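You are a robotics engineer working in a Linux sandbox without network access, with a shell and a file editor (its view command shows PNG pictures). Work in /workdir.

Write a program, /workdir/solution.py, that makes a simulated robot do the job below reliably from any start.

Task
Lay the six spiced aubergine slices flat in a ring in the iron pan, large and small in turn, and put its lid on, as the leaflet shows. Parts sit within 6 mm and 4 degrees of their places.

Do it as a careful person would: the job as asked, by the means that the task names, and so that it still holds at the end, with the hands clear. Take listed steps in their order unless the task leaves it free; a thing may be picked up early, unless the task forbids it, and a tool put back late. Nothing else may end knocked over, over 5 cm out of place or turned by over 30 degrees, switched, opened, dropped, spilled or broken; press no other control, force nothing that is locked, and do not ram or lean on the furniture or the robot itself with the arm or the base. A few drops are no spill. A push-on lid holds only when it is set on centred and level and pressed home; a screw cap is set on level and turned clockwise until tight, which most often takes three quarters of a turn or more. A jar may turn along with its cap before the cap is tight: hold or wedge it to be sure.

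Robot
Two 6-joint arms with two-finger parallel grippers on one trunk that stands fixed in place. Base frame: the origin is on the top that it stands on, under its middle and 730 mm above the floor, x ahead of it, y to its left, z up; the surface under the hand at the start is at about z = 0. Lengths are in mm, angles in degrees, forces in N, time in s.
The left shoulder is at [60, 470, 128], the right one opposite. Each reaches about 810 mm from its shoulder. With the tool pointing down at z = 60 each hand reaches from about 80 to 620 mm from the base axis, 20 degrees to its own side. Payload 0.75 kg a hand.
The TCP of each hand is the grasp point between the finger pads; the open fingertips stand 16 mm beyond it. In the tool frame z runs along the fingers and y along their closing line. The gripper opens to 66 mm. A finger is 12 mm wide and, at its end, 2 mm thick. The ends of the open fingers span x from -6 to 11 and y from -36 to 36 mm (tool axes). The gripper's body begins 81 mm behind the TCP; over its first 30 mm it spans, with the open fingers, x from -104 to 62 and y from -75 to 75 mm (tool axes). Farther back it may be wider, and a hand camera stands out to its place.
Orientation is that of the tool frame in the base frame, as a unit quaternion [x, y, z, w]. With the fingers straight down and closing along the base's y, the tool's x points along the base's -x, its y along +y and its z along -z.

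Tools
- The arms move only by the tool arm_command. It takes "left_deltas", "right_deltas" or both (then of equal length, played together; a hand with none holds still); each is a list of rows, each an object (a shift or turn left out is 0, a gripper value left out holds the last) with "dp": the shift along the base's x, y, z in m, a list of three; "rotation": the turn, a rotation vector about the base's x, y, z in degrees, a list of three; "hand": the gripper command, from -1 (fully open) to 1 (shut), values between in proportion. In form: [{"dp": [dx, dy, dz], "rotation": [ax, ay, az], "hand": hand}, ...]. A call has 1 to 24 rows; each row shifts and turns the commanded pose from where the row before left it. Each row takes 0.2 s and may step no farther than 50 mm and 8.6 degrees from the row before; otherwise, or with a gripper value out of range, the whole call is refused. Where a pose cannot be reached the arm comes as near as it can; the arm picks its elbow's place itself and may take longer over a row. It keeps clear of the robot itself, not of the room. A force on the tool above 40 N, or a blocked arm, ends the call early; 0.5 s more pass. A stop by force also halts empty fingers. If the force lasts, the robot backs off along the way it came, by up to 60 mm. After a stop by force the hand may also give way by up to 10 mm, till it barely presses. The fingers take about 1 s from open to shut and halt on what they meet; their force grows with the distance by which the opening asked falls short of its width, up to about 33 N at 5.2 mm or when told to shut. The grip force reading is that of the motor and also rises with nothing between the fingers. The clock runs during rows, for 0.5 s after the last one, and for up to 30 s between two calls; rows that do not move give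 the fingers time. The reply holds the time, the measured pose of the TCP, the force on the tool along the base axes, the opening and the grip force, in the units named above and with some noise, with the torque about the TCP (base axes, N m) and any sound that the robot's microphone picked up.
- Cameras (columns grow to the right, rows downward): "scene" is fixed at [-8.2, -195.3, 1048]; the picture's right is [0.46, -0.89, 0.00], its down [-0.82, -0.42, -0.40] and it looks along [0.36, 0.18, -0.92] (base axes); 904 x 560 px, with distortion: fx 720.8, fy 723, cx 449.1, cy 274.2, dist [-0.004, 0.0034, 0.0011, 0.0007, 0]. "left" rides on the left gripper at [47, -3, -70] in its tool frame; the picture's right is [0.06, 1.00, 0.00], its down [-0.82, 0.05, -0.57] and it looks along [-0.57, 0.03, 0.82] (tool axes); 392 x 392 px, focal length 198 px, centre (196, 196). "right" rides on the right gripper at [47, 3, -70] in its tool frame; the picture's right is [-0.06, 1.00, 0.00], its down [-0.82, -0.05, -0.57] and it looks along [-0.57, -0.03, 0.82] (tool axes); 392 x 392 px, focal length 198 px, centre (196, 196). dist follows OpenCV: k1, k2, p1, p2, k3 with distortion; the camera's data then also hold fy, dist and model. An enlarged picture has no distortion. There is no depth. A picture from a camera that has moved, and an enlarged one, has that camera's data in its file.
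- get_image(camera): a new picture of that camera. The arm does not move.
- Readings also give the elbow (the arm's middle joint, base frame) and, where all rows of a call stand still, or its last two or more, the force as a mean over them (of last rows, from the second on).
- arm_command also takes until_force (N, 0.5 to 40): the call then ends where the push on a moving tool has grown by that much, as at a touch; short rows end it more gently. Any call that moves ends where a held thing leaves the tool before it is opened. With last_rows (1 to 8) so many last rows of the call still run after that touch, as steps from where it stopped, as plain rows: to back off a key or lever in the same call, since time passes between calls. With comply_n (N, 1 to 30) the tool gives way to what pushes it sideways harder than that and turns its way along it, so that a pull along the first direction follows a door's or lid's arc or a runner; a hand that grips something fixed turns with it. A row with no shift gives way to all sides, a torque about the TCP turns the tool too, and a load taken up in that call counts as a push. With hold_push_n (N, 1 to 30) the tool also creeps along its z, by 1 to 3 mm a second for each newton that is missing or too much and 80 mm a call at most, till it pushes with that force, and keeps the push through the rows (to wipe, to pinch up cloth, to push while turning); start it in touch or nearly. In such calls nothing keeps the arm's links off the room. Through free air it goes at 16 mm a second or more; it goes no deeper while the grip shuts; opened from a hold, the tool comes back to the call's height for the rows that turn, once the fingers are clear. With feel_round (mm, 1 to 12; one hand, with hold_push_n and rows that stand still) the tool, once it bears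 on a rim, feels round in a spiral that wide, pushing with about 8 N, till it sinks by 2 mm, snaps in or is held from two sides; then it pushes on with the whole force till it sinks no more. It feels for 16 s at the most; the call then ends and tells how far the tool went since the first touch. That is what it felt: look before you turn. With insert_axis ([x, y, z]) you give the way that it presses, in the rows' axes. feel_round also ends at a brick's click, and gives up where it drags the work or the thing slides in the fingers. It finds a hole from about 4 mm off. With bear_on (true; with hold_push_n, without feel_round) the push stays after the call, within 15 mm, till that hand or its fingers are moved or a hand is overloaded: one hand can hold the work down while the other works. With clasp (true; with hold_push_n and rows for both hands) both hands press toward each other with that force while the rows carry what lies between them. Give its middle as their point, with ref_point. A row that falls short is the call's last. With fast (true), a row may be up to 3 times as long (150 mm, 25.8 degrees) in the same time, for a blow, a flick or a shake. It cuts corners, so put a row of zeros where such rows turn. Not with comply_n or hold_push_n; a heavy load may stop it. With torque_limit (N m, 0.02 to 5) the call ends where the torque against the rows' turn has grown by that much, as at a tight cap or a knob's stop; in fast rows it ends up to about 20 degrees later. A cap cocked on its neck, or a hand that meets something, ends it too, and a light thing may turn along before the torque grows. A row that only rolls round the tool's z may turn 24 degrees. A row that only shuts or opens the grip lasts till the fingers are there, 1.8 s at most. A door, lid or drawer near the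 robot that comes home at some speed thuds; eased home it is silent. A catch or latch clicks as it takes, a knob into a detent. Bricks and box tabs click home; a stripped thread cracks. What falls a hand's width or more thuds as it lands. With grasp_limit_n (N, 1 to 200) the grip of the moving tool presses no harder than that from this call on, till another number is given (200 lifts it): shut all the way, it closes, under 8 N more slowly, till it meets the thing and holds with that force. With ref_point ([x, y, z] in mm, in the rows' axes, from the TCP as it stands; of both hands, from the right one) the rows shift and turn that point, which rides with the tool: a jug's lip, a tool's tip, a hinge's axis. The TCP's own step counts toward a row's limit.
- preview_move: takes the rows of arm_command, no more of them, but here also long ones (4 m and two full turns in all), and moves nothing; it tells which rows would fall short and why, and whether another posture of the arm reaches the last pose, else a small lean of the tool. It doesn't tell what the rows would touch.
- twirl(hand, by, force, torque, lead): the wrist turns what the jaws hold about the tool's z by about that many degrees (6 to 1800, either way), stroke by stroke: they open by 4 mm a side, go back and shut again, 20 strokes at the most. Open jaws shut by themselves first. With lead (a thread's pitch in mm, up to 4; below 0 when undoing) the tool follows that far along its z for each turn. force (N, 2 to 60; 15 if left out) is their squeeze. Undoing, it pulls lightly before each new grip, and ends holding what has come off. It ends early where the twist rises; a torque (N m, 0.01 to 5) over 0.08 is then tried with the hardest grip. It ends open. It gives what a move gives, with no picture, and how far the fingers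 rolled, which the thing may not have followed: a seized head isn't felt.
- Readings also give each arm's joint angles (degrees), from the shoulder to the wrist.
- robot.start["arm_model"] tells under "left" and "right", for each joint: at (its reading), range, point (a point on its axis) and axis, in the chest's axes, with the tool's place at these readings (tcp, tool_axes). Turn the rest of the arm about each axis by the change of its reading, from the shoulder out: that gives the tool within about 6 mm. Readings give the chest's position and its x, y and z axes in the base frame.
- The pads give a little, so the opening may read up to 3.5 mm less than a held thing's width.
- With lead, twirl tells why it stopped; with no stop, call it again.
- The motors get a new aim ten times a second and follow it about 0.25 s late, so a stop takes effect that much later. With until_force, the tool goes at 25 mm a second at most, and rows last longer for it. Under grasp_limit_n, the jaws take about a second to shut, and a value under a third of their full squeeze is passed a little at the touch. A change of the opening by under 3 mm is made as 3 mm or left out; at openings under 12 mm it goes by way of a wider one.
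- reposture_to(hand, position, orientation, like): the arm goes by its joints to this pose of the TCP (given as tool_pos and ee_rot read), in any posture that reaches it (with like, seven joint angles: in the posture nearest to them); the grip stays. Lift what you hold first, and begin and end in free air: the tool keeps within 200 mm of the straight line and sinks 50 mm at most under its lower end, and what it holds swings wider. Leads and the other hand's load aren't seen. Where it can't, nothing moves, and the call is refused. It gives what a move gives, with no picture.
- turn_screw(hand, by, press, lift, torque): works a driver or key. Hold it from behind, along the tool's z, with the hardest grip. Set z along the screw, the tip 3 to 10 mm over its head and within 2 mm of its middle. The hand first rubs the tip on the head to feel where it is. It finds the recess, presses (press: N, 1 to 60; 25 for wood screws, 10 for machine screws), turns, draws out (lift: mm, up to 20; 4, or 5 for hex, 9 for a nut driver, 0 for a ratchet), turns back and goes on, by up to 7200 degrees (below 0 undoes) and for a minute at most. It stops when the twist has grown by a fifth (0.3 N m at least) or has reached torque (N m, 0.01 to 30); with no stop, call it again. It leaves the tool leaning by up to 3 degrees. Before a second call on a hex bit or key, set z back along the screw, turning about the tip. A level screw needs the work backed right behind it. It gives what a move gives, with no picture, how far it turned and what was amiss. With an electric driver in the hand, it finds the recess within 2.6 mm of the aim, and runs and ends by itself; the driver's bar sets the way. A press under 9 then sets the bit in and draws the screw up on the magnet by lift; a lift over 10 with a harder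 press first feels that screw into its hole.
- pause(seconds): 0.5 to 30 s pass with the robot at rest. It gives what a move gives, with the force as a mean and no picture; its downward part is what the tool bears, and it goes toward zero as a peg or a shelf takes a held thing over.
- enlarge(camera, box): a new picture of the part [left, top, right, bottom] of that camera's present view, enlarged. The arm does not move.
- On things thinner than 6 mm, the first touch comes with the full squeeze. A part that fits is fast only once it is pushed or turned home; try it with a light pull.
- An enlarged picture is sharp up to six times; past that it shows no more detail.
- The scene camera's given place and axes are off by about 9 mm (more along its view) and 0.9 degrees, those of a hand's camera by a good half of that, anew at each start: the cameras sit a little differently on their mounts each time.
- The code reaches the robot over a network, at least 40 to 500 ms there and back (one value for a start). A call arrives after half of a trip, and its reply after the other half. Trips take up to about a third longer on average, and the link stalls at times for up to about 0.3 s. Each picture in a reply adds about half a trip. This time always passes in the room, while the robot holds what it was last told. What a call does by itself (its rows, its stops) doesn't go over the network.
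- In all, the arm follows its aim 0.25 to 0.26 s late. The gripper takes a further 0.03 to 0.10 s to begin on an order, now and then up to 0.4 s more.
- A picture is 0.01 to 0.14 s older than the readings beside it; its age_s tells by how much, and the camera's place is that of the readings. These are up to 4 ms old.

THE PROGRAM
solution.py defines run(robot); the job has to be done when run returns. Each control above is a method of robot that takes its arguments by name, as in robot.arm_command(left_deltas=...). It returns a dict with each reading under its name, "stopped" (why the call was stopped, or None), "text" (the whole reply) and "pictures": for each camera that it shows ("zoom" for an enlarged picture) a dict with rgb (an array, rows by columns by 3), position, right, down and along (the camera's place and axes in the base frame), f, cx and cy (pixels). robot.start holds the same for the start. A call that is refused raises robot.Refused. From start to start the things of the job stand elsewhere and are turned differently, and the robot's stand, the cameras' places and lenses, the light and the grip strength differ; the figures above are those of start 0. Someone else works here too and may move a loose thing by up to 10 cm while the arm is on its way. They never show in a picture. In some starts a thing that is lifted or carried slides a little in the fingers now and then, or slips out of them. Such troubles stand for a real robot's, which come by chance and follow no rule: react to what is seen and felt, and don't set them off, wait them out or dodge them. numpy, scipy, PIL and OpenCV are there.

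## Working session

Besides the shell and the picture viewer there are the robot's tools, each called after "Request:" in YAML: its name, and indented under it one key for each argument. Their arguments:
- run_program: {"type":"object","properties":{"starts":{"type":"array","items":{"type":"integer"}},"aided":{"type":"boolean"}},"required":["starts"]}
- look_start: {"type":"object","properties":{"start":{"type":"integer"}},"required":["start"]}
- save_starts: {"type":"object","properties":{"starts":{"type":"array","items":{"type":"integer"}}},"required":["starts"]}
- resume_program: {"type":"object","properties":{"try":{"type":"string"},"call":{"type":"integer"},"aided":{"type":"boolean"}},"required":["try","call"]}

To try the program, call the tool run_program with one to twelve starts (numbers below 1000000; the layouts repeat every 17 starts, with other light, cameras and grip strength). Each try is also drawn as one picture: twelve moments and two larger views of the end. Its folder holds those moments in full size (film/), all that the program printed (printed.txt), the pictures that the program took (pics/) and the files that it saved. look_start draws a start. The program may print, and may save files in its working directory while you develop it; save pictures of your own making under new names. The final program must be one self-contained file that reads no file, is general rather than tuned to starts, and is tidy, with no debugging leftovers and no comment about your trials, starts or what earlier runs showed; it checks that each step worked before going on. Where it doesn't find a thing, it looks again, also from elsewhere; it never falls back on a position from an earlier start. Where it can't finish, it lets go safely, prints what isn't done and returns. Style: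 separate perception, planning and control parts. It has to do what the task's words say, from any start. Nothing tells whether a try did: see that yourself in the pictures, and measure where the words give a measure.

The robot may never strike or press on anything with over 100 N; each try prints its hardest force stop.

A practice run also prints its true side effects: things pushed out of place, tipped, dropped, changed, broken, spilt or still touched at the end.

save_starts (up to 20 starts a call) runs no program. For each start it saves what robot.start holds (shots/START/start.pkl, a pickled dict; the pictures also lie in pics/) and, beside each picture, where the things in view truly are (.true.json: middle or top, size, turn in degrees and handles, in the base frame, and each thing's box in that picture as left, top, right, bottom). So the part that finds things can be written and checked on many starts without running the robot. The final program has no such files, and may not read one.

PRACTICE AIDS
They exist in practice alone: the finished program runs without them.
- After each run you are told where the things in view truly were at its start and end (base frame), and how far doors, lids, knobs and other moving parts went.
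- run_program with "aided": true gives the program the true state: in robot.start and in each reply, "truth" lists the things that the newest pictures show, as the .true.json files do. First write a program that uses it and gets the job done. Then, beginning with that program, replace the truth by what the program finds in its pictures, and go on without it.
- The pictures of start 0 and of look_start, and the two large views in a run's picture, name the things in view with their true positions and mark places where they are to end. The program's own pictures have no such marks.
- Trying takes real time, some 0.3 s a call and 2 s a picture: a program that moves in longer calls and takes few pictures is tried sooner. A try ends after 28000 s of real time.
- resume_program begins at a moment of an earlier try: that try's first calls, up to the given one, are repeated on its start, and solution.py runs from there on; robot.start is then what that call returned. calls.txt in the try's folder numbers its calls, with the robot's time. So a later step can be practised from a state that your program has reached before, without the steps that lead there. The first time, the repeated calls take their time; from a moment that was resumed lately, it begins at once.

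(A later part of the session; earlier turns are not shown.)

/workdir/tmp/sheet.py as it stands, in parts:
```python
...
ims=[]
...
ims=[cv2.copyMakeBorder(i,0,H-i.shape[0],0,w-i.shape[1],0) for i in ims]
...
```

```bash
cd /workdir && cat src/p4.py src/p6.py src/dev.py
```

```text
# ---------------------------------------------------------------------------
# Planning
# ---------------------------------------------------------------------------

RING_RADIUS = 64.0

# How a kind of thing is handled: where it is pinched above its origin, the
# grip force, and how high the hand comes in. Taking and laying go in stages:
# after a look, the hand goes to a height above the end, to within a distance.
Handling = namedtuple("Handling", "pinch_height force hover taking laying")
HANDLING = {Slice: Handling(2.0, 4.0, 70.0, ((22, 1.8), (0, 1.8)), ((26, 1.8), (4, 1.3))),
            Lid: Handling(42.0, 200.0, 70.0, ((32, 3.0), (0, 1.5)), ((20, 2.0), (11, 1.5)))}

Slot = namedtuple("Slot", "size bearing")
SLOTS = ([Slot("large", k * 120 * DEG) for k in range(3)]
         + [Slot("small", (k * 120 + 60) * DEG) for k in range(3)])


def slot_place(scene, slot):
    local = spin(slot.bearing * UP) @ [RING_RADIUS, 0, Slice.HALF_HEIGHT]
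    return transform(scene.pose(scene.pan), local)


def lid_place(scene):
    return scene.place(scene.pan) + Pan.DEPTH * UP


def miss(scene, thing, place):
    """How far a thing lies from a place; far, unless it lies flat and at that height."""
    params = scene.belief[thing]
    if thing.held_by or abs(params[2] - place[2]) > 5 or norm(params[3:5]) > 4 * DEG:
        return np.inf
    return norm(params[:2] - place[:2])


def occupant(scene, slot, tolerance):
    """The slice that fills a slot, or None."""
    place = slot_place(scene, slot)
    return next((thing for thing in scene.slices
                 if thing.size == slot.size and miss(scene, thing, place) < tolerance), None)


def gripped_width(thing):
    return 2 * (thing.radius if isinstance(thing, Slice) else Lid.KNOB_RADIUS)


def taking_opening(scene, thing):
    """Wide where there is room, narrow between the slices in the pan."""
    crowded = isinstance(thing, Slice) and in_pan(scene, thing)
    return min(FULL_OPENING, gripped_width(thing) + (8 if crowded else 20))


def leaving_opening(thing):
    return gripped_width(thing) + (6 if isinstance(thing, Slice) else 20)


def in_pan(scene, thing):
    return norm((scene.place(thing) - scene.place(scene.pan))[:2]) < Pan.RIM_RADIUS


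def gripper_points(opening):
    """Points on the fingers, the camera and the gripper's body, in the tool frame."""
    fingers = [(x, side * (opening / 2 + y), 16 - back)
               for back in (0, 4, 8, 13, 20, 28, 36, 45, 55, 68, 82)
               for x in np.linspace(-2 - 0.36 * back, 8 + 0.21 * back, 3)
               for y in (0, 2 + 0.43 * back) for side in (-1, 1)]
    camera = [(47 + x, y, -59) for x in (-11, 0, 11) for y in (-13, 0, 13)]
    body = [(x, y, -81) for x in np.linspace(-104, 62, 9) for y in np.linspace(-75, 75, 9)]
    return np.array(fingers + camera + body)


class Planner:
    """Chooses poses for one hand that it reaches with ease and that leave room round it."""

    PINCH = np.array([3.0, 0.0, 10.0])
    LEANS = np.array([0, 9, 17, 25]) * DEG
    JOINT_MARGIN = np.array([10, 10, 33, 10, 10, 10]) * DEG
    WANTED_ROOM = 9.0

    def __init__(self, scene, side):
        self.scene, self.side, self.chain = scene, side, scene.errors[side].chain

    def bearing(self, place):
        return np.arctan2(*(place - self.chain.shoulder)[1::-1])

    def distance(self, place):
        return norm((place - self.chain.shoulder)[:2])

    def posture_cost(self, tool):
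        joints = self.scene.joints_for(self.side, tool, self.chain.home)
        if joints is None:
            return np.inf
        margin = np.abs(joints[:, None] - self.chain.limits).min(axis=1)
        elbow = self.chain.links(joints)[2][2]
        jutting = SIDES[self.side] * (elbow - self.chain.shoulder)[1]
        if (margin < 0.55 * self.JOINT_MARGIN).any() or jutting > 40 or joints[4] < 15 * DEG:
            return np.inf
        cramped = np.maximum(self.JOINT_MARGIN - margin, 0) / (4 * DEG)
        return ((cramped ** 2).sum() + (max(jutting - 10, 0) / 8) ** 2
                + (joints[5] / (50 * DEG)) ** 2 + (joints[3] / (25 * DEG)) ** 2)

    def crowding_cost(self, tool, opening, thing=None):
        points = transform(tool, gripper_points(opening))
        room = self.scene.clearance(points, but=thing).min()
        if room < -2:
            return np.inf
        return (max(self.WANTED_ROOM - room, 0) ** 2 / 2
                + (max(points[:, 0].max() - FARTHEST_AHEAD + 15, 0) / 10) ** 2)

    def cost(self, tool, opening, thing):
        """The cost of a pose at a thing, together with that of coming in from above."""
        cost = self.crowding_cost(tool, opening, thing)
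        for height in (HANDLING[type(thing)].hover * 0.8, 0):
            if cost < np.inf:
                cost += self.posture_cost(raised(tool, height)) / 2
        return cost

    def grip(self, thing, heading, lean):
        """The tool's pose in a thing's frame when it is pinched."""
        pinch = HANDLING[type(thing)].pinch_height * UP
        return frame(pinch, tool_axes(heading, lean)) @ frame(-self.PINCH)

    def best_grip(self, thing, pose, opening, lean):
        """(cost, grip) for a thing that lies at a pose."""
        grips = [self.grip(thing, self.bearing(pose[:3, 3]) + turn * DEG, lean)
                 for turn in range(-90, 91, 10)]
        return min(((self.cost(pose @ grip, opening, thing), grip) for grip in grips),
                   key=lambda option: option[0])

    def taking(self, thing, lean):
        return self.best_grip(thing, self.scene.pose(thing), taking_opening(self.scene, thing), lean)

    def transfer(self, things, place):
        """Which of some things to take to a place and with what lean, or None.

        A thing stays level only if the hand leans the same at both ends.
        """
        options = []
        for lean in self.LEANS:
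            laying = min(self.best_grip(thing, frame(place), leaving_opening(thing), lean)[0]
                         for thing in things[:1])
            options += [(laying + self.taking(thing, lean)[0] + (lean / (15 * DEG)) ** 2, thing, lean)
                        for thing in things if laying < np.inf]
        cost, thing, lean = min(options, key=lambda option: option[0], default=(np.inf, None, 0))
        return (thing, lean) if cost < np.inf else None

    def laying_turn(self, thing, place):
        """By how much to turn a held thing about the vertical to set it down at a place."""
        grip = inverse(self.scene.in_hand(thing))
        heading = np.arctan2(-grip[0, 1], grip[1, 1])
        turns = self.bearing(place) - heading + np.arange(-90, 91, 5) * DEG
        costs = [self.cost(frame(place, spin(turn * UP)) @ grip, leaving_opening(thing), thing)
                 for turn in turns]
        if min(costs) == np.inf:
            raise Trouble("there is no room to set it down")
        return turns[np.argmin(costs)]

    def viewpoint(self, place, distance, turn):
        """A pose from which the camera sees a place just above the fingertips, or None."""
        sight = np.array([-np.sin(23 * DEG), 0, np.cos(23 * DEG)])
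        aim = self.scene.errors[self.side].mount[:3, 3] + distance * sight
        options = []
        for lean in (0, 12, 24, -12, -24):
            for aside in (0, -20, 20, -45, 45):
                axes = tool_axes(self.bearing(place) + turn + aside * DEG, lean * DEG)
                tool = frame(place - axes @ aim, axes)
                cost = self.posture_cost(tool) + self.crowding_cost(tool, FULL_OPENING)
                options.append((cost + (lean / 12) ** 2 + (aside / 12) ** 2, tool))
        cost, tool = min(options, key=lambda option: option[0])
        return tool if cost < np.inf else None

    def rest(self):
        """A pose above the hand's own end of the table."""
        place = self.chain.shoulder * [1, 0.85, 0] + [330, 0, 210]
        return frame(place, tool_axes(self.bearing(place), 0))


# ---------------------------------------------------------------------------
# The job
# ---------------------------------------------------------------------------

class Job:
    """Large slices, small slices, lid: each step is checked and redone if need be."""

    # Spots that the hands look at in turn, with y counted toward the hand's own side.
    MIDDLE_SPOTS = [(350, 30), (350, 170), (350, -110), (230, 30), (450, 30)]
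    SIDE_SPOTS = [(350, 280), (290, 330), (430, 220), (230, 170), (450, 400), (350, 30),
                  (220, 30), (350, -110), (350, 480)]
    AIM, ALLOWED = 3.5, 5.5
    MOST_STEPS, MOST_TROUBLES = 28, 8

    def __init__(self, robot):
        start, arms, errors = robot.start, {}, {}
        for side in SIDES:
            chain = Chain(start["arm_model"][side], np.array(start["chest position"]))
            picture = Picture(start["pictures"][side])
            arms[side] = Arm(robot, side, chain)
            errors[side] = ArmErrors(chain, chain.tool, picture.read_camera)
            errors[side].calibrate(picture, arms[side].opening)
        self.scene = Scene(errors)
        self.hands = [Hand(robot, arms[side], self.scene) for side in SIDES]
        self.hand, self.acquainted = self.hands[0], []
        self.tries = dict.fromkeys(SLOTS + ["lid"], 0)
        self.to_do = ["the ring of slices", "the lid"]

    def run(self):
        for step in (self.ring_step, self.lid_step):
            if not self.repeat(step):
                return
            self.to_do.pop(0)

    def repeat(self, step):
        """Take a step again and again until it reports that all is in place."""
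        troubles, troubled = 0, False
        for _ in range(self.MOST_STEPS):
            try:
                if troubled:
                    self.hand.recover()
                    self.survey(self.hand)
                troubled = False
                if step():
                    return True
            except Trouble as trouble:
                print("Trouble:", trouble)
                troubles, troubled = troubles + 1, True
                if troubles > self.MOST_TROUBLES:
                    break
        return False

    def finish(self):
        for hand in self.hands:
            for action in (hand.recover, hand.put_back, hand.retire):
                try:
                    action()
                except Trouble as trouble:
                    print("While clearing the hands:", trouble)
        print("Not done: " + " and ".join(self.to_do) if self.to_do else "Done.")

    def tolerance(self, target):
        """Aim well inside the allowance, but do not fuss for ever."""
        return self.AIM if self.tries[target] < 3 else self.ALLOWED

    # Finding things

    def use(self, hand):
        """Make a hand the working one; it first learns its errors from views of the pan."""
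        if hand is not self.hand or not self.acquainted:
            for other in self.hands:
                if other is not hand:
                    other.retire()
        self.hand = hand
        if hand not in self.acquainted:
            self.find_pan(hand)
            for distance, turn in ((280, -35), (230, 35)):
                hand.look_at(self.scene.place(self.scene.pan), distance, turn * DEG)
            self.acquainted.append(hand)

    def search(self, hand, spots, found):
        for x, y in spots:
            hand.look_at([x, y * SIDES[hand.side], BOARD_TOP])
            if found():
                return True
        return False

    def find_pan(self, hand):
        scene = self.scene

        def seen():
            return scene.pan is not None and scene.pan.in_view

        if scene.pan:
            hand.look_at(scene.place(scene.pan))
        if not (seen() or self.search(hand, self.MIDDLE_SPOTS, seen)):
            raise Trouble("the pan is not to be seen")
        for turn in (50, -50, 20, -20, 80, -80):
            if scene.pan.handles_found:
                return
            hand.look_at(scene.place(scene.pan), 300, turn * DEG)
        raise Trouble("the pan's handles are not to be seen")

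    def survey(self, hand):
        self.use(hand)
        self.find_pan(hand)

    def find(self, found, name, hands):
        """Look about with one hand and then the other until something has been found."""
        if found():
            return
        for hand in hands:
            self.use(hand)
            if self.search(hand, self.SIDE_SPOTS, found):
                return
        raise Trouble(name + " is not to be seen")

    # Moving things

    def bring(self, things, find_place):
        """Take one of some things, unless one is in the hand already, and lay it in place."""
        if not self.hand.load:
            place = self.scene.place(things[0])
            hands = sorted(self.hands, key=lambda hand: hand.planner.distance(place)
                           - 150 * (hand is self.hand))
            for hand in hands:
                plan = hand.planner.transfer(things, find_place())
                if plan:
                    self.use(hand)
                    hand.take(*plan)
                    break
            else:
                raise Trouble("neither hand can take it there")
        self.hand.lay(find_place)
        self.hand.look()

    def open_slots(self):
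        return [slot for slot in SLOTS if not occupant(self.scene, slot, self.tolerance(slot))]

    def loose_slices(self):
        placed = [occupant(self.scene, slot, self.tolerance(slot)) for slot in SLOTS]
        return [thing for thing in self.scene.slices if thing not in placed]

    def ring_step(self):
        """Lay one slice; True once the whole ring has been seen to be right."""
        scene = self.scene
        self.use(self.hand)
        if not scene.pan.handles_found:
            self.find_pan(self.hand)
        if not self.open_slots():
            for turn in (-30, 30):
                self.hand.look_at(scene.place(scene.pan), 230, turn * DEG)
            return not self.open_slots()
        if len(scene.slices) < len(SLOTS) and not self.hand.load:
            self.search(self.hand, self.SIDE_SPOTS, lambda: len(scene.slices) >= len(SLOTS))
        size = self.hand.load.size if self.hand.load else self.open_slots()[0].size

        def at_hand():
            return [thing for thing in self.loose_slices() if thing.size == size]

        self.find(at_hand, "a " + size + " slice", sorted(self.hands, key=lambda h: h is not self.hand))
        slots = [slot for slot in self.open_slots() if slot.size == size]
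        if not slots:
            self.hand.put_back()
            return False
        things = [thing for thing in at_hand() if thing.held_by or in_pan(scene, thing)][:1]
        if things and in_pan(scene, things[0]):
            slot = min(slots, key=lambda s: norm(slot_place(scene, s) - scene.place(things[0])))
        else:
            slot = max(slots, key=lambda s: self.hand.planner.distance(slot_place(scene, s)))
        self.bring(things or at_hand(), lambda: slot_place(scene, slot))
        self.tries[slot] += 1
        return False

    def lid_step(self):
        """Put the lid on; True once it has been seen to sit right."""
        scene = self.scene
        if not scene.lid_wanted:
            self.use(next(hand for hand in self.hands if hand is not self.hand))
            scene.lid_wanted = True
        self.find(lambda: scene.lid, "the lid", sorted(self.hands, key=lambda h: h is not self.hand))
        if not self.hand.load:
            self.hand.look_at(scene.place(scene.lid), 260)
            if not scene.lid.in_view:
                scene.forget(scene.lid)
                return False
            if miss(scene, scene.lid, lid_place(scene)) < self.tolerance("lid"):
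                return True
        self.bring([scene.lid], lambda: lid_place(scene))
        self.tries["lid"] += 1
        return False


def run(robot):
    job = Job(robot)
    try:
        job.run()
    except robot.Refused as refusal:
        print("The robot refused a call:", refusal)
    finally:
        job.finish()


# DEV ONLY
import pickle, traceback, time as _time
np.set_printoptions(suppress=True, precision=1, linewidth=220)
EV = []; _S = {}
def _wrap(cls, name, before=None, after=None):
    f = getattr(cls, name)
    def g(self, *a, **k):
        b = before(self, *a, **k) if before else None
        try:
            return f(self, *a, **k)
        finally:
            if after: after(self, b, *a, **k)
    setattr(cls, name, g)
_LINES = []
def _p(*a): _LINES.append(' '.join(str(x) for x in a))
def _nm(t): return getattr(t, 'size', type(t).__name__)[:3]
_SG = []
_wrap(View, 'fuse', lambda self, s: _SG.extend(s))
def _obs_b(self, side, shot, joints, opening):
    _SG.clear(); EV.append(('observe', side, shot, joints, opening, self.lid_wanted, _S.get('truth'))); return self.tool(side, joints)
def _obs_a(self, b, side, shot, joints, opening):
    t = self.tool(side, joints); h = [x for x in self.things() if x.held_by]
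    _p('  pic', sum(e[0] == 'observe' for e in EV) - 1, 't=%.0f' % _S['t'], side[0], t[:3, 3], 'd', t[:3, 3] - b[:3, 3], 'n=%d' % len(self.slices), ' '.join('%s:%.2f/%.2f' % (_nm(s.thing), s.seen, s.match) for s in _SG),
       *(['held', self.in_hand(h[0])[:3, 3], self.belief[h[0]][3:5] / DEG] if h else []))
_wrap(Scene, 'observe', _obs_b, _obs_a)
_wrap(Scene, 'attach', lambda self, t, side, j: EV.append(('attach', self.place(t), isinstance(t, Lid), side, j)))
_wrap(Scene, 'detach', lambda self, t, j, h: EV.append(('detach', j, h)))
_wrap(Arm, 'glide', lambda self, *a, **k: (self.joints, np.array([self.sag, self.sag]), self.off_by(a[0])),
      lambda self, b, goal, *a, **k: (EV.append(('glide', self.side, b[0], goal, b[1], self.joints)), _S.setdefault('g', []).append('%.0f>%.1f' % (b[2], self.off_by(goal)))))
def _mv(self, b, *a, **k): _p('    move', ' '.join(_S.pop('g', [])))
_wrap(Hand, 'move', None, _mv)
_wrap(Hand, 'take', lambda self, t, lean: _p('TAKE', _nm(t), self.scene.belief[t] / [1, 1, 1, DEG, DEG, DEG, 1], 'lean', round(lean / DEG), 'cost %.1f' % self.planner.taking(t, lean)[0]), lambda self, b, *a: _p('  width', self.arm.opening))
def _rep(sc):
    if sc.pan:
        _p('  EST', [round(float(min([miss(sc, t, slot_place(sc, s)) for t in sc.slices] + [99])), 1) for s in SLOTS], 'pan', sc.belief[sc.pan][[0, 1, 5]] / [1, 1, DEG], *(['lid', sc.place(sc.lid) - lid_place(sc), sc.belief[sc.lid][3:5] / DEG] if sc.lid else []))
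_wrap(Job, 'bring', None, lambda self, b, *a: _rep(self.scene))
_wrap(Job, 'finish', lambda self: _rep(self.scene))
class _R:
    def __init__(s, r): s.r = r; s.start = r.start; s.Refused = r.Refused
    def __getattr__(s, n):
        def f(**k):
            r = getattr(s.r, n)(**k); _S['t'] = r.get('time_s', _S.get('t', 0)); _S['truth'] = r.get('truth', _S.get('truth')); _S['n'] = _S.get('n', 0) + 1
            if n == 'arm_command':
                EV.append(('call', k, {a: b for a, b in r.items() if a != 'truth'}))
                for l in r['text'].split('\n'):
                    if not l.startswith(('left_', 'right_', 'time_s', 'chest', 'hardest', 'stops so', 'left joints', 'right joints')): _p('  !!', _S['n'], l[:200])
            return r
        return f
_run = run
_print = print
def print(*a): _p('>>', *a); _print(*a)
def run(robot):
    EV.clear(); _LINES.clear(); _S.clear(); _S['t'] = 0
    EV.append(('start', dict(robot.start)))
    try: _run(_R(robot))
    except Exception: _print(traceback.format_exc()[-1200:])
    _print([l for l in _LINES if 'EST' in l][-1:], 'time', _S['t'])
    open('dev.txt', 'w').write('\n'.join(_LINES) + '\n'); pickle.dump(EV, open('ev.pkl', 'wb'))
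```

```bash
cd /workdir && cat src/p5.py
```

```text
# ---------------------------------------------------------------------------
# Control
# ---------------------------------------------------------------------------

class Arm:
    """Drives one soft arm to given joint readings.

    Each joint trails its command by its friction and by a sag that depends on
    posture and load, so the command leads by as much. The sag is learnt from
    where each move ends.
    """

    FRICTION = np.array([0.3, 0.6, 0.3, 0.1, 0.1, 0.25]) * DEG
    MOST_ROWS, ROW_TURN, LEAD_STEP = 24, 6 * DEG, 0.45 * DEG

    def __init__(self, robot, side, chain):
        self.robot, self.side, self.chain = robot, side, chain
        self.sag, self.way, self.lead = np.zeros(6), np.zeros(6), np.zeros(6)
        self.read(robot.start)
        self.command = None

    def read(self, reply):
        """Take the joint angles from a reply, refined by the finer reading of the TCP."""
        joints = np.array(reply[self.side + "_joint angles"])[self.chain.moving] * DEG
        tool, axes, points = self.chain.links(joints)
        shift = reply[self.side + "_tool_pos"] - tool[:3, 3]
        self.joints = joints + shift @ np.linalg.pinv(np.cross(axes, tool[:3, 3] - points))
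        self.opening = reply[self.side + "_width"]

    def take_over(self):
        """Command the present pose outright, so that rows count from a known pose."""
        self.command, like = self.chain.pose(self.joints), np.zeros(7)
        like[self.chain.moving] = self.joints / DEG
        self.read(self.robot.reposture_to(
            hand=self.side, position=self.command[:3, 3].tolist(), like=like.tolist(),
            orientation=Rotation.from_matrix(self.command[:3, :3]).as_quat().tolist()))

    def send(self, rows, **options):
        for first in range(0, len(rows), self.MOST_ROWS):
            part = {self.side + "_deltas": rows[first:first + self.MOST_ROWS]}
            reply = self.robot.arm_command(**part, **options)
            self.read(reply)
            if reply["stopped"] or "out of reach" in reply["text"]:
                self.command, self.lead = self.chain.pose(self.joints), np.zeros(6)
                raise Trouble(reply["stopped"] or "the arm fell short")

    def follow(self, commands):
        rows = []
        for joints in commands:
            pose = self.chain.pose(joints)
            shift, turn = gap_between(self.command, pose)
            count = int(max(norm(shift) / 48, norm(turn) / (8.3 * DEG))) + 1
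            rows += [{"dp": (shift / count / 1000).tolist(),
                      "rotation": (turn / count / DEG).tolist()}] * count
            self.command = pose
        self.send(rows)

    def line_to(self, goal, row_length):
        """Joint angles along the straight line to a goal, easing in and out."""
        start = self.chain.pose(self.joints)
        shift, turn = gap_between(start, self.chain.pose(goal))
        count = int(1.5 * max(norm(shift) / row_length, norm(turn) / self.ROW_TURN)) + 1
        path = [self.joints]
        for share in np.arange(1, count + 1) / count:
            share = share ** 2 * (3 - 2 * share)
            pose = frame(start[:3, 3] + share * shift, spin(share * turn) @ start[:3, :3])
            path.append(self.chain.solve(pose, path[-1]))
            if path[-1] is None:
                raise Trouble("the way there is out of reach")

    def glide(self, goal, row_length, learn=True):
        if self.command is None:
            self.take_over()
        path, commands = self.line_to(goal, row_length), []
        path = np.vstack([path] + [path[-1:]] * 2)
        for step, joints in zip(np.diff(path, axis=0), path[1:]):
            self.way = np.where(np.abs(step) > 0.04 * DEG, np.sign(step), self.way)
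            change = self.sag + self.way * self.FRICTION - self.lead
            self.lead = self.lead + np.clip(change, -self.LEAD_STEP, self.LEAD_STEP)
            commands.append(joints + self.lead)
        self.follow(commands)
        if learn:
            sag = commands[-1] - self.joints - self.way * self.FRICTION
            self.sag = self.sag + 0.65 * np.clip(sag - self.sag, -2 * DEG, 2 * DEG)

    def off_by(self, goal):
        """The TCP's distance from a goal, with height counting for less."""
        return norm((self.chain.pose(goal) - self.chain.pose(self.joints))[:3, 3] * [1, 1, 0.65])

    def set_opening(self, opening, force=200.0):
        hand = float(np.clip(1 - 2 * opening / FULL_OPENING, -1, 1))
        self.send([{"hand": hand}] + [{"dp": [0, 0, 0]}] * 2, grasp_limit_n=force)


class Hand:
    """One arm with its gripper and camera, moved by where things truly are."""

    # Fingertips and loads cross the table above this height.
    CLEAR_HEIGHT = 82.0
    QUICK, GENTLE = 36.0, 14.0

    def __init__(self, robot, arm, scene):
        self.robot, self.arm, self.scene, self.side = robot, arm, scene, arm.side
        self.planner = Planner(scene, arm.side)
        self.load, self.empty_sag = None, arm.sag

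    def tool(self):
        return self.scene.tool(self.side, self.arm.joints)

    def look(self):
        shot = self.robot.get_image(camera=self.side)["pictures"][self.side]
        self.scene.observe(self.side, shot, self.arm.joints, self.arm.opening)

    def look_at(self, place, distance=300.0, turn=0.0):
        tool = self.planner.viewpoint(np.asarray(place, float), distance, turn)
        if tool is not None:
            self.travel(tool)
            if not self.load and self.arm.opening < FULL_OPENING - 2:
                self.arm.set_opening(FULL_OPENING)
            self.look()

    def move(self, tool, within=np.inf, pace=GENTLE, learn=True):
        """Go straight to a pose, and correct until the tool is that near to it."""
        goal = self.scene.joints_for(self.side, tool, self.arm.joints)
        if goal is None:
            raise Trouble("a pose is out of reach")
        for _ in range(5):
            self.arm.glide(goal, pace, learn)
            if self.arm.off_by(goal) < within:
                return
        if self.arm.off_by(goal) > within + 5:
            raise Trouble("the hand does not get there")

    def lowest_point(self, tool):
        lowest = transform(tool, gripper_points(self.arm.opening))[:, 2].min()
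        if self.load:
            below = Slice.HALF_HEIGHT if isinstance(self.load, Slice) else Lid.LIP
            lowest = min(lowest, (tool @ self.scene.in_hand(self.load))[2, 3] - below)
        return lowest

    def cleared(self, tool):
        """A pose, raised if need be so that all it carries is above the things."""
        return raised(tool, max(self.CLEAR_HEIGHT - self.lowest_point(tool), 0))

    def rise(self):
        if self.lowest_point(self.tool()) < self.CLEAR_HEIGHT - 3:
            self.move(self.cleared(self.tool()), within=6)

    def travel(self, tool):
        self.rise()
        self.move(self.cleared(tool), pace=self.QUICK)

    def holds(self):
        return self.load is not None and abs(self.arm.opening - gripped_width(self.load)) < 9

    def take(self, thing, lean):
        """Come down on a thing, looking at it on the way, and lift it."""
        scene, handling = self.scene, HANDLING[type(thing)]
        cost, grip = self.planner.taking(thing, lean)
        if cost == np.inf:
            raise Trouble("there is no room to grip it")
        self.travel(raised(scene.pose(thing) @ grip, handling.hover))
        self.arm.set_opening(taking_opening(scene, thing))
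        planned = scene.place(thing)
        for height, within in handling.taking:
            self.look()
            if not thing.in_view or norm(scene.place(thing) - planned) > 15:
                raise Trouble("it is not where it was")
            self.move(raised(scene.pose(thing) @ grip, height), within)
        self.arm.set_opening(0, handling.force)
        scene.attach(thing, self.side, self.arm.joints)
        self.load, self.empty_sag = thing, self.arm.sag
        if not self.holds():
            raise Trouble("the fingers missed it")
        self.rise()

    def lay(self, find_place):
        """Set the load down at a place in or on the pan, looking at both on the way."""
        scene, thing = self.scene, self.load
        handling, planned = HANDLING[type(thing)], find_place()
        turn = spin(self.planner.laying_turn(thing, planned) * UP)

        def above(height):
            return frame(find_place() + height * UP, turn) @ inverse(scene.in_hand(thing))

        self.travel(above(handling.laying[0][0]))
        for stage, (height, within) in enumerate(handling.laying):
            self.look()
            if not self.holds():
                raise Trouble("it slipped out")
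            if stage == 0 and not scene.pan.in_view or norm(find_place() - planned) > 15:
                raise Trouble("the pan is not where it was")
            self.move(above(height), within)
        self.set_down(above(0), find_place()[2])

    def set_down(self, tool, height):
        """Lower the load the last bit, let it take its own weight, and let go."""
        thing = self.load
        self.move(raised(tool, -1), learn=False)
        if isinstance(thing, Lid):
            self.arm.sag = self.empty_sag
            self.arm.glide(self.arm.joints, self.GENTLE, learn=False)
        joints = self.arm.joints
        self.arm.set_opening(leaving_opening(thing), HANDLING[type(thing)].force)
        self.scene.detach(thing, joints, height)
        self.load = None
        self.move(raised(self.tool(), 25))
        self.rise()

    def recover(self):
        """After trouble: note a lost load, and get clear of the things."""
        if self.load and not self.holds():
            self.scene.forget(self.load)
            self.arm.set_opening(gripped_width(self.load) + 6)
            self.load, self.arm.sag = None, self.empty_sag
        self.rise()

    def put_back(self):
        """Return the load to where it was taken from."""
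        if self.holds():
            self.travel(self.load.frozen_tool)
            self.set_down(self.load.frozen_tool, self.scene.place(self.load)[2])

    def retire(self):
        """Leave the middle of the table to the other hand."""
        rest = self.planner.rest()
        if SIDES[self.side] * (rest - self.tool())[1, 3] > 20 or self.tool()[2, 3] < 150:
            self.travel(rest)
```

Request:
run_program:
  starts: [1,2,4,6]
  aided: true

```text
start 1: the program ran to its end; ended at 320 s after 198 calls; force stops 0; side effects: none; picture: runs/012_start1/film.png
truly, at the start (base frame, mm): iron pan middle [347.0, 11.0, 37.0], turned -89.0 degrees; large spiced slice middle [250.0, 306.0, 25.0], turned -89.0 degrees; small spiced slice middle [251.0, 222.0, 25.0], turned -19.0 degrees; large spiced slice middle [339.0, 224.0, 25.0], turned 51.0 degrees; small spiced slice middle [425.0, 309.0, 25.0], turned 121.0 degrees; large spiced slice middle [427.0, 225.0, 25.0], turned -169.0 degrees; small spiced slice middle [338.0, 307.0, 25.0], turned -99.0 degrees; domed pan lid middle [255.0, -269.0, 43.0], turned -7.0 degrees; red towel middle [271.0, 478.0, 25.0], its own corners [[364.0, 406.0, 1.0], [257.0, 498.0, 1.0], [221.0, 412.0, 1.0], [352.0, 522.0, 1.0]], 21% lying open; slice tray middle [338.0, 265.0, 18.0], turned -89.0 degrees
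truly, at the end (base frame, mm): iron pan middle [347.0, 11.0, 37.0], turned -89.0 degrees; large spiced slice middle [402.0, 43.0, 25.0], turned -40.0 degrees; small spiced slice middle [292.0, -22.0, 25.0], turned -21.0 degrees; large spiced slice middle [348.0, -55.0, 25.0], turned 30.0 degrees; small spiced slice middle [345.0, 75.0, 25.0], turned 101.0 degrees; large spiced slice middle [291.0, 43.0, 25.0], turned 133.0 degrees; small spiced slice middle [405.0, -21.0, 25.0], turned -159.0 degrees; domed pan lid middle [348.0, 12.0, 87.0], turned 6.0 degrees; red towel middle [271.0, 478.0, 25.0], its own corners [[364.0, 406.0, 1.0], [257.0, 498.0, 1.0], [221.0, 412.0, 1.0], [352.0, 522.0, 1.0]], 21% lying open; slice tray middle [338.0, 265.0, 18.0], turned -89.0 degrees; white styling board middle [343.0, -9.0, 6.0], turned -89.0 degrees
Done.
['  EST [2.4, 0.2, 1.3, 2.0, 1.8, 0.8] pan [349.7  13.8 -88.6] lid [0.2 2.1 0.7] [-0.1 -0.1]'] time 320.2

start 2: the program ran to its end; ended at 613 s after 369 calls; force stops 0; side effects: none; picture: runs/012_start2/film.png
truly, at the start (base frame, mm): iron pan middle [349.0, 14.0, 37.0], turned -90.0 degrees; large spiced slice middle [256.0, 311.0, 25.0], turned -90.0 degrees; small spiced slice middle [257.0, 227.0, 25.0], turned -20.0 degrees; large spiced slice middle [345.0, 228.0, 25.0], turned 50.0 degrees; small spiced slice middle [432.0, 311.0, 25.0], turned 120.0 degrees; large spiced slice middle [432.0, 227.0, 25.0], turned -170.0 degrees; small spiced slice middle [344.0, 311.0, 25.0], turned -100.0 degrees; domed pan lid middle [349.0, -352.0, 43.0], turned 66.0 degrees; red towel middle [271.0, 478.0, 25.0], its own corners [[364.0, 406.0, 1.0], [257.0, 498.0, 1.0], [221.0,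 412.0, 1.0], [352.0, 522.0, 1.0]], 21% lying open; slice tray middle [344.0, 269.0, 18.0], turned -90.0 degrees
truly, at the end (base frame, mm): iron pan middle [349.0, 14.0, 37.0], turned -90.0 degrees; large spiced slice middle [403.0, 47.0, 25.0], turned -43.0 degrees; small spiced slice middle [405.0, -16.0, 25.0], turned -42.0 degrees; large spiced slice middle [348.0, -49.0, 25.0], turned 24.0 degrees; small spiced slice middle [349.0, 79.0, 25.0], turned 116.0 degrees; large spiced slice middle [293.0, 46.0, 25.0], turned -162.0 degrees; small spiced slice middle [294.0, -18.0, 25.0], turned -130.0 degrees; domed pan lid middle [353.0, 14.0, 87.0], turned 108.0 degrees; red towel middle [271.0, 478.0, 25.0], its own corners [[364.0, 406.0, 1.0], [257.0, 498.0, 1.0], [221.0, 412.0, 1.0], [352.0, 522.0, 1.0]], 21% lying open; slice tray middle [345.0, 269.0, 18.0], turned -90.0 degrees
Trouble: the lid is not to be seen
Trouble: the pan's handles are not to be seen
Trouble: the pan is not to be seen
Trouble: the pan is not to be seen
Trouble: the pan is not to be seen
Trouble: the pan is not to be seen
Trouble: the pan is not to be seen
Trouble: the pan is not to be seen
Trouble: the pan is not to be seen
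Not done: the lid
['  EST [7.6, 3.9, 3.2, 4.5, 1.0, 4.4] pan [356.1  13.3 -87.7]'] time 612.8

start 4: the program ran to its end; ended at 295 s after 180 calls; force stops 0; side effects: none; picture: runs/012_start4/film.png
truly, at the start (base frame, mm): iron pan middle [356.0, 0.0, 37.0], turned -90.0 degrees; large spiced slice middle [263.0, 297.0, 25.0], turned -90.0 degrees; small spiced slice middle [263.0, 213.0, 25.0], turned -20.0 degrees; large spiced slice middle [351.0, 213.0, 25.0], turned 50.0 degrees; small spiced slice middle [439.0, 297.0, 25.0], turned 120.0 degrees; large spiced slice middle [439.0, 213.0, 25.0], turned -170.0 degrees; small spiced slice middle [351.0, 297.0, 25.0], turned -100.0 degrees; domed pan lid middle [387.0, -355.0, 43.0], turned -91.0 degrees; slice tray middle [351.0, 255.0, 18.0], turned -90.0 degrees; red towel middle [271.0, 478.0, 25.0], its own corners [[364.0, 406.0, 1.0], [257.0, 498.0, 1.0], [221.0, 412.0, 1.0], [352.0, 522.0, 1.0]], 21% lying open; white styling board middle [351.0, -20.0, 6.0], turned -90.0 degrees
truly, at the end (base frame, mm): iron pan middle [356.0, 0.0, 37.0], turned -90.0 degrees; large spiced slice middle [411.0, 33.0, 25.0], turned -51.0 degrees; small spiced slice middle [356.0, 64.0, 25.0], turned 18.0 degrees; large spiced slice middle [356.0, -64.0, 25.0], turned 25.0 degrees; small spiced slice middle [413.0, -31.0, 25.0], turned 39.0 degrees; large spiced slice middle [302.0, 33.0, 25.0], turned 137.0 degrees; small spiced slice middle [302.0, -31.0, 25.0], turned -134.0 degrees; domed pan lid middle [353.0, 1.0, 87.0], turned -53.0 degrees; slice tray middle [351.0, 255.0, 18.0], turned -90.0 degrees; white styling board middle [351.0, -20.0, 6.0], turned -90.0 degrees
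Done.
['  EST [0.2, 1.4, 1.4, 2.9, 0.8, 1.8] pan [349.8   5.4 -89.2] lid [-2.8  1.6  0.7] [-0.3  0.2]'] time 295.2

start 6: the program ran to its end; ended at 959 s after 522 calls; force stops 0; side effects: none; picture: runs/012_start6/film.png
truly, at the start (base frame, mm): iron pan middle [332.0, -7.0, 37.0], turned -90.0 degrees; large spiced slice middle [251.0, 271.0, 25.0], turned -89.0 degrees; small spiced slice middle [252.0, 187.0, 25.0], turned -19.0 degrees; large spiced slice middle [340.0, 188.0, 25.0], turned 51.0 degrees; small spiced slice middle [427.0, 273.0, 25.0], turned 121.0 degrees; large spiced slice middle [427.0, 189.0, 25.0], turned -169.0 degrees; small spiced slice middle [339.0, 272.0, 25.0], turned -99.0 degrees; domed pan lid middle [339.0, -333.0, 43.0], turned 166.0 degrees; white styling board middle [342.0, -45.0, 6.0], turned -89.0 degrees; slice tray middle [339.0, 230.0, 18.0], turned -89.0 degrees; red towel middle [271.0, 428.0, 25.0], its own corners [[364.0, 356.0, 1.0], [257.0, 448.0, 1.0], [221.0, 362.0, 1.0], [352.0, 472.0, 1.0]], 21% lying open; pan leaflet middle [646.0, -70.0, 133.0], turned -90.0 degrees
truly, at the end (base frame, mm): iron pan middle [332.0, -7.0, 37.0], turned -90.0 degrees; large spiced slice middle [389.0, 26.0, 25.0], turned -161.0 degrees; small spiced slice middle [277.0, -38.0, 25.0], turned -20.0 degrees; large spiced slice middle [334.0, -69.0, 25.0], turned 28.0 degrees; small spiced slice middle [332.0, 60.0, 25.0], turned 112.0 degrees; large spiced slice middle [277.0, 25.0, 25.0], turned -177.0 degrees; small spiced slice middle [390.0, -38.0, 25.0], turned -162.0 degrees; domed pan lid middle [325.0, -9.0, 90.0], turned -160.0 degrees; red towel middle [271.0, 428.0, 25.0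], its own corners [[364.0, 356.0, 1.0], [257.0, 448.0, 1.0], [221.0, 362.0, 1.0], [352.0, 472.0, 1.0]], 21% lying open; slice tray middle [339.0, 230.0, 18.0], turned -89.0 degrees
Trouble: the lid is not to be seen
Trouble: the lid is not to be seen
Trouble: the lid is not to be seen
Trouble: the lid is not to be seen
Trouble: the lid is not to be seen
Trouble: the lid is not to be seen
Trouble: the lid is not to be seen
Trouble: the lid is not to be seen
Trouble: the lid is not to be seen
Not done: the lid
['  EST [15.0, 19.9, 9.1, 20.0, 17.4, 8.8] pan [333.9 -18.  -95.1]'] time 958.7
```

```bash
cd /workdir && for s in 2 6; do echo == $s; f=runs/012_start$s/dev.txt; n=$(grep -n "TAKE Lid" $f | head -1 | cut -d: -f1); sed -n "$((n-14)),$((n+36))p" $f | cut -c1-200; done; ls runs/012_start2 runs/012_start2/pics | head -20
```

```text
== 2
  pic 45 t=308 l [358.9  59.1 153. ] d [ 1.2  0.8 -0.1] n=6 Pan:0.61/0.88 lar:0.88/1.00 lar:1.00/1.00 sma:0.60/1.00 sma:1.00/1.00 sma:1.00/1.00 lar:0.97/1.00
    move 46>2.1
  pic 46 t=313 l [318.3  35.7 152.4] d [-0.9 -0.7  0.3] n=6 Pan:0.63/0.93 lar:1.00/1.00 lar:0.62/1.00 sma:0.95/0.97 sma:1.00/1.00 sma:1.00/0.97 lar:0.93/0.97
    move 369>4.0
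    move 426>8.3
  pic 47 t=324 r [323.6 -60.9 212.4] d [  6.9 -10.1   2.5] n=6 Pan:0.76/0.86 lar:0.88/1.00 lar:1.00/1.00 sma:1.00/1.00 sma:1.00/1.00 sma:1.00/1.00 lar:1.00/1.00
    move 56>3.9
  pic 48 t=327 r [293.7 -14.8 198.5] d [-0.6 -0.3  0.1] n=6 Pan:0.76/0.95 lar:1.00/1.00 lar:1.00/1.00 sma:1.00/1.00 sma:1.00/1.00 sma:1.00/1.00 lar:1.00/1.00
    move 72>0.9
  pic 49 t=332 r [356.7 -34.4 156.8] d [-0.5  0.3 -0.9] n=6 Pan:0.61/0.91 lar:0.85/1.00 lar:1.00/1.00 sma:0.95/1.00 sma:1.00/1.00 sma:1.00/1.00 lar:0.78/1.00
    move 272>2.2
  pic 50 t=337 r [ 326.7 -296.5  235.2] d [ 2.3 -0.5  0.8] n=6 Pan:0.31/0.97 sma:0.42/0.94 Lid:0.92/0.93
    move 73>1.4
  pic 51 t=339 r [ 332.8 -363.4  201.6] d [ 1.2  0.2 -0.6] n=6 Lid:0.86/0.98
TAKE Lid [ 353.  -356.3   20.8   -0.3    0.6   -0.    -0.2] lean 9 cost 0.0
    move 43>1.0
  pic 52 t=344 r [ 354.2 -356.2  142.4] d [-0.6  0.5 -0.6] n=6 Lid:0.64/0.95
    move 24>0.9
  pic 53 t=346 r [ 353.4 -355.1  103. ] d [-0.7 -0.4 -0.4] n=6 Lid:0.55/0.98
    move 20>0.9
    move 45>6.6 7>2.7
  width 39.7
    move 375>5.7
  pic 54 t=358 r [354.3  14.1 133.1] d [-1.4  1.2  0.2] n=6 Lid:0.35/0.56 Pan:0.24/0.88 lar:1.00/1.00 lar:0.47/1.00 sma:0.47/0.89 sma:1.00/1.00 held [ 8.4 -2.4 50.4] [-3.5 -1.9]
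    move 3>2.2 2>4.4 4>5.2 5>3.2 3>3.0
  pic 55 t=365 r [356.3  11.2 135. ] d [-0.1  0.4 -0.7] n=6 Pan:0.23/0.68 lar:1.00/1.00 lar:0.50/1.00 sma:0.50/1.00 sma:1.00/1.00 held [ 8.4 -2.4 50.4] [-3.5 -1.9]
    move 8>2.0 2>1.5 2>1.6 2>0.6
    move 7>3.9
    move 0>1.1 16>4.5
  pic 56 t=377 r [357.7  12.7 133.1] d [ 0.1 -0.   0.3] n=6 Pan:0.13/0.69 lar:1.00/1.00 lar:0.47/1.00 sma:0.50/1.00 sma:1.00/1.00
  EST [2.4, 2.8, 1.7, 2.3, 1.7, 0.3] pan [355.1  11.5 -90.3] lid [ 2.6  2.  -0. ] [0. 0.]
    move 86>3.5
  pic 57 t=381 r [328.7 -37.6 235.1] d [ 0.2 -0.7  1.9] n=6 Pan:0.41/0.67 lar:1.00/1.00 lar:1.00/1.00 sma:1.00/0.95 sma:1.00/1.00 sma:0.65/1.00 lar:0.62/1.00
    move 264>4.1
  pic 58 t=385 r [ 325.1 -294.4  236. ] d [ 0.2 -0.3 -0.7] n=6 sma:0.47/0.95
    move 80>2.1
  pic 59 t=387 r [ 263.5 -345.4  233.3] d [ 0.2 -0.1 -0.3] n=6 sma:0.65/1.00
    move 135>2.9
  pic 60 t=390 r [ 367.5 -261.   216. ] d [-0.1  0.2  0.2] n=6 
    move 166>1.8
  pic 61 t=393 r [ 215.8 -197.1  227.7] d [-0.3 -1.8 -1.5] n=6 lar:1.00/1.00 lar:1.00/1.00 sma:1.00/0.95 sma:1.00/1.00 sma:1.00/1.00 lar:1.00/0.80
    move 271>0.9
  pic 62 t=397 r [ 376.8 -411.1  221.1] d [0.3 0.6 0.7] n=6 
    move 332>2.1
  pic 63 t=401 r [309.2 -93.2 218.5] d [-0.3  0.1 -0.2] n=6 lar:0.72/1.00 lar:1.00/1.00 sma:1.00/0.88 sma:1.00/1.00 lar:1.00/0.68
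    move 116>2.5
  pic 64 t=404 r [195.1 -99.5 222.5] d [ 0.2 -0.9 -0.7] n=6 lar:1.00/1.00 sma:1.00/1.00 sma:1.00/1.00
    move 148>2.5
  pic 65 t=407 r [295.5   6.8 198.4] d [-0.8  0.5  1.6] n=5 lar:1.00/1.00 lar:0.85/0.97 sma:1.00/0.95 sma:1.00/1.00 sma:1.00/1.00
    move 493>0.9
  pic 66 t=413 r [ 275.9 -477.3  221.4] d [ 0.4 -0.3 -0.1] n=5 
== 6
  pic 34 t=236 l [332.2  42.2 161.9] d [-0.1  0.4  0.7] n=6 Pan:0.62/0.90 lar:0.93/1.00 lar:1.00/1.00 sma:1.00/1.00 sma:1.00/1.00 lar:1.00/1.00 sma:0.82/0.97
    move 48>0.5
  pic 35 t=240 l [290.4  20.2 162.6] d [ 0.  -0.4 -0.4] n=6 Pan:0.66/0.91 lar:1.00/1.00 lar:0.75/1.00 sma:1.00/1.00 sma:1.00/1.00 lar:1.00/0.95 sma:1.00/1.00
    move 398>4.0
    move 342>5.2
  pic 36 t=250 r [297.5 -72.2 218.3] d [-3.8 -4.   3.9] n=6 Pan:0.77/0.93 lar:0.80/0.97 lar:1.00/1.00 sma:1.00/1.00 sma:1.00/1.00 lar:1.00/1.00 sma:1.00/1.00
    move 41>1.5
  pic 37 t=253 r [276.8 -38.6 202.1] d [-1.5  0.1  0.1] n=6 Pan:0.81/0.97 lar:1.00/1.00 lar:1.00/1.00 sma:0.62/0.96 sma:1.00/1.00 lar:1.00/1.00 sma:1.00/1.00
    move 70>1.1
  pic 38 t=259 r [341.2 -45.5 155.1] d [ 1.1  0.4 -1.2] n=6 Pan:0.67/0.93 lar:0.57/1.00 lar:1.00/1.00 sma:1.00/1.00 sma:1.00/1.00 lar:1.00/0.95 sma:1.00/1.00
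    move 290>3.2
  pic 39 t=264 r [ 295.5 -324.6  225.8] d [ 0.3 -0.4  1.8] n=6 Pan:0.09/0.84 sma:0.40/1.00 Lid:0.91/0.97
    move 46>0.9
  pic 40 t=266 r [ 293.6 -363.3  191.4] d [ 0.4 -0.3 -0.1] n=6 Lid:0.89/0.98
TAKE Lid [ 336.9 -332.4   19.5   -0.5   -0.1    0.    -0.1] lean 0 cost 0.0
    move 65>2.5
  pic 41 t=272 r [ 338.9 -330.6  137.6] d [-0.8  0.1 -0.3] n=6 Lid:0.69/0.91
    move 22>1.1
  pic 42 t=274 r [ 340.3 -330.1  102.9] d [-0.1 -0.2 -0.5] n=6 Lid:0.62/0.87
    move 21>0.7
    move 46>4.5
  width 39.4
    move 3>1.6
    move 335>4.5
  pic 43 t=286 r [330.5  -3.1 134. ] d [-1.4  0.5 -1.2] n=6 Lid:0.42/0.63 Pan:0.25/0.85 lar:1.00/1.00 lar:0.85/1.00 sma:1.00/1.00 sma:0.85/0.94 held [ 0.  -3.7 52.5] [-2.3  0.8]
    move 5>6.8 7>1.9
  pic 44 t=290 r [326.7  -6.1 131.1] d [-0.  -0.   0.1] n=6 Lid:0.40/0.66 Pan:0.14/0.83 lar:1.00/1.00 lar:0.85/1.00 sma:1.00/1.00 sma:0.85/1.00 held [-0.  -4.  52.1] [-2.4  1. ]
    move 5>1.1
    move 7>3.9
    move 0>0.1 16>0.7
  pic 45 t=298 r [325.2  -4.4 139.6] d [-0.  -0.1  0.1] n=6 Pan:0.15/0.86 lar:1.00/1.00 lar:0.82/1.00 sma:0.55/0.91 sma:1.00/1.00 lar:0.33/0.92 sma:0.82/1.00
  EST [2.4, 2.6, 1.2, 3.2, 3.4, 1.3] pan [328.9  -6.4 -89.7] lid [-0.4  2.9 -0. ] [0. 0.]
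    move 79>3.9
  pic 46 t=302 r [310.3 -54.2 230.9] d [-0.  -0.3  1.1] n=6 Pan:0.39/0.74 lar:0.95/0.97 lar:1.00/1.00 sma:0.62/1.00 sma:1.00/1.00 lar:0.65/1.00 sma:1.00/1.00
    move 276>3.4
  pic 47 t=306 r [ 296.9 -324.5  224.5] d [ 0.8 -0.5 -0.3] n=6 sma:0.42/0.94
    move 34>1.2
  pic 48 t=309 r [ 273.1 -348.1  228.4] d [-0.   0.1  0.3] n=6 Pan:0.10/0.86
    move 135>1.6
  pic 49 t=312 r [ 377.2 -265.8  217.5] d [-0.1 -0.4 -0.4] n=6 lar:0.90/0.89 sma:0.55/1.00
    move 169>1.0
  pic 50 t=315 r [ 224.  -194.1  230.4] d [-0.8 -0.8  0.9] n=6 Pan:0.78/0.82 lar:1.00/1.00 lar:1.00/1.00 sma:1.00/0.78 sma:1.00/1.00 lar:1.00/0.82 sma:1.00/1.00
    move 281>0.4
  pic 51 t=320 r [ 384.3 -419.2  220. ] d [ 0.6  0.2 -0.2] n=6 
    move 341>1.7
  pic 52 t=324 r [320.2 -90.7 218.3] d [-0.1  0.5 -0.4] n=5 Pan:0.81/0.68 lar:0.62/1.00 lar:1.00/1.00 sma:1.00/1.00 lar:1.00/0.93 sma:1.00/1.00
    move 116>1.8
  pic 53 t=327 r [204.8 -94.4 221.4] d [0.6 1.  0.1] n=5 Pan:0.72/0.74 lar:1.00/1.00 lar:0.75/0.97 sma:1.00/0.97 sma:1.00/1.00
    move 145>2.2
  pic 54 t=330 r [308.7  10.  198.3] d [0.3 1.1 0.1] n=5 Pan:0.56/0.74 lar:1.00/1.00 lar:0.45/1.00 sma:1.00/1.00 sma:0.40/1.00 sma:1.00/1.00
    move 504>2.3
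runs/012_start2:
calls.txt
dev.txt
ev.pkl
film
film.png
pics
printed.txt
solution.py

runs/012_start2/pics:
000_left.json
000_left.png
000_right.json
000_right.png
000_scene.json
000_scene.png
004_left.json
004_left.png
006_left.json
```

```bash
cd /workdir && cat tmp/sheet.py; cat > tmp/ev.py <<'E'
import pickle, sys, numpy as np, cv2
def load(run):
    return pickle.load(open(f'/workdir/runs/{run}/ev.pkl','rb'))
def obs(run):
    return [e for e in load(run) if e[0]=='observe']
if __name__=='__main__':
    out=sys.argv[1]; ims=[]
    for a in sys.argv[2:]:
        run,ks=a.split(':'); O=obs(run)
        for k in ks.split(','):
            im=np.array(O[int(k)][2]['rgb'])[:,:,::-1].copy(); im=cv2.resize(im,(520,520),interpolation=cv2.INTER_CUBIC)
            cv2.putText(im,f'{run[-7:]} {k}',(4,14),0,0.5,(0,0,255),1); ims.append(im)
    while len(ims)%3: ims.append(ims[0]*0)
    cv2.imwrite(out,np.vstack([np.hstack(ims[i:i+3]) for i in range(0,len(ims),3)]))
E
python3 tmp/ev.py tmp/a.png 012_start2:53,54,55,56,57,61 012_start6:43,45,46
```

```text
import sys,glob,cv2,numpy as np,os
# usage: sheet.py out cols scale files...
out=sys.argv[1]; cols=int(sys.argv[2]); w=int(sys.argv[3]); fs=sys.argv[4:]
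ims=[]
for f in fs:
    im=cv2.imread(f); s=w/im.shape[1]; im=cv2.resize(im,None,fx=s,fy=s,interpolation=cv2.INTER_AREA)
    cv2.putText(im,os.path.basename(f)[:-4],(3,14),0,0.45,(0,255,0),1); ims.append(im)
H=max(i.shape[0] for i in ims)
ims=[cv2.copyMakeBorder(i,0,H-i.shape[0],0,w-i.shape[1],0) for i in ims]
while len(ims)%cols: ims.append(ims[0]*0)
cv2.imwrite(out,np.vstack([np.hstack(ims[i:i+cols]) for i in range(0,len(ims),cols)]))
```

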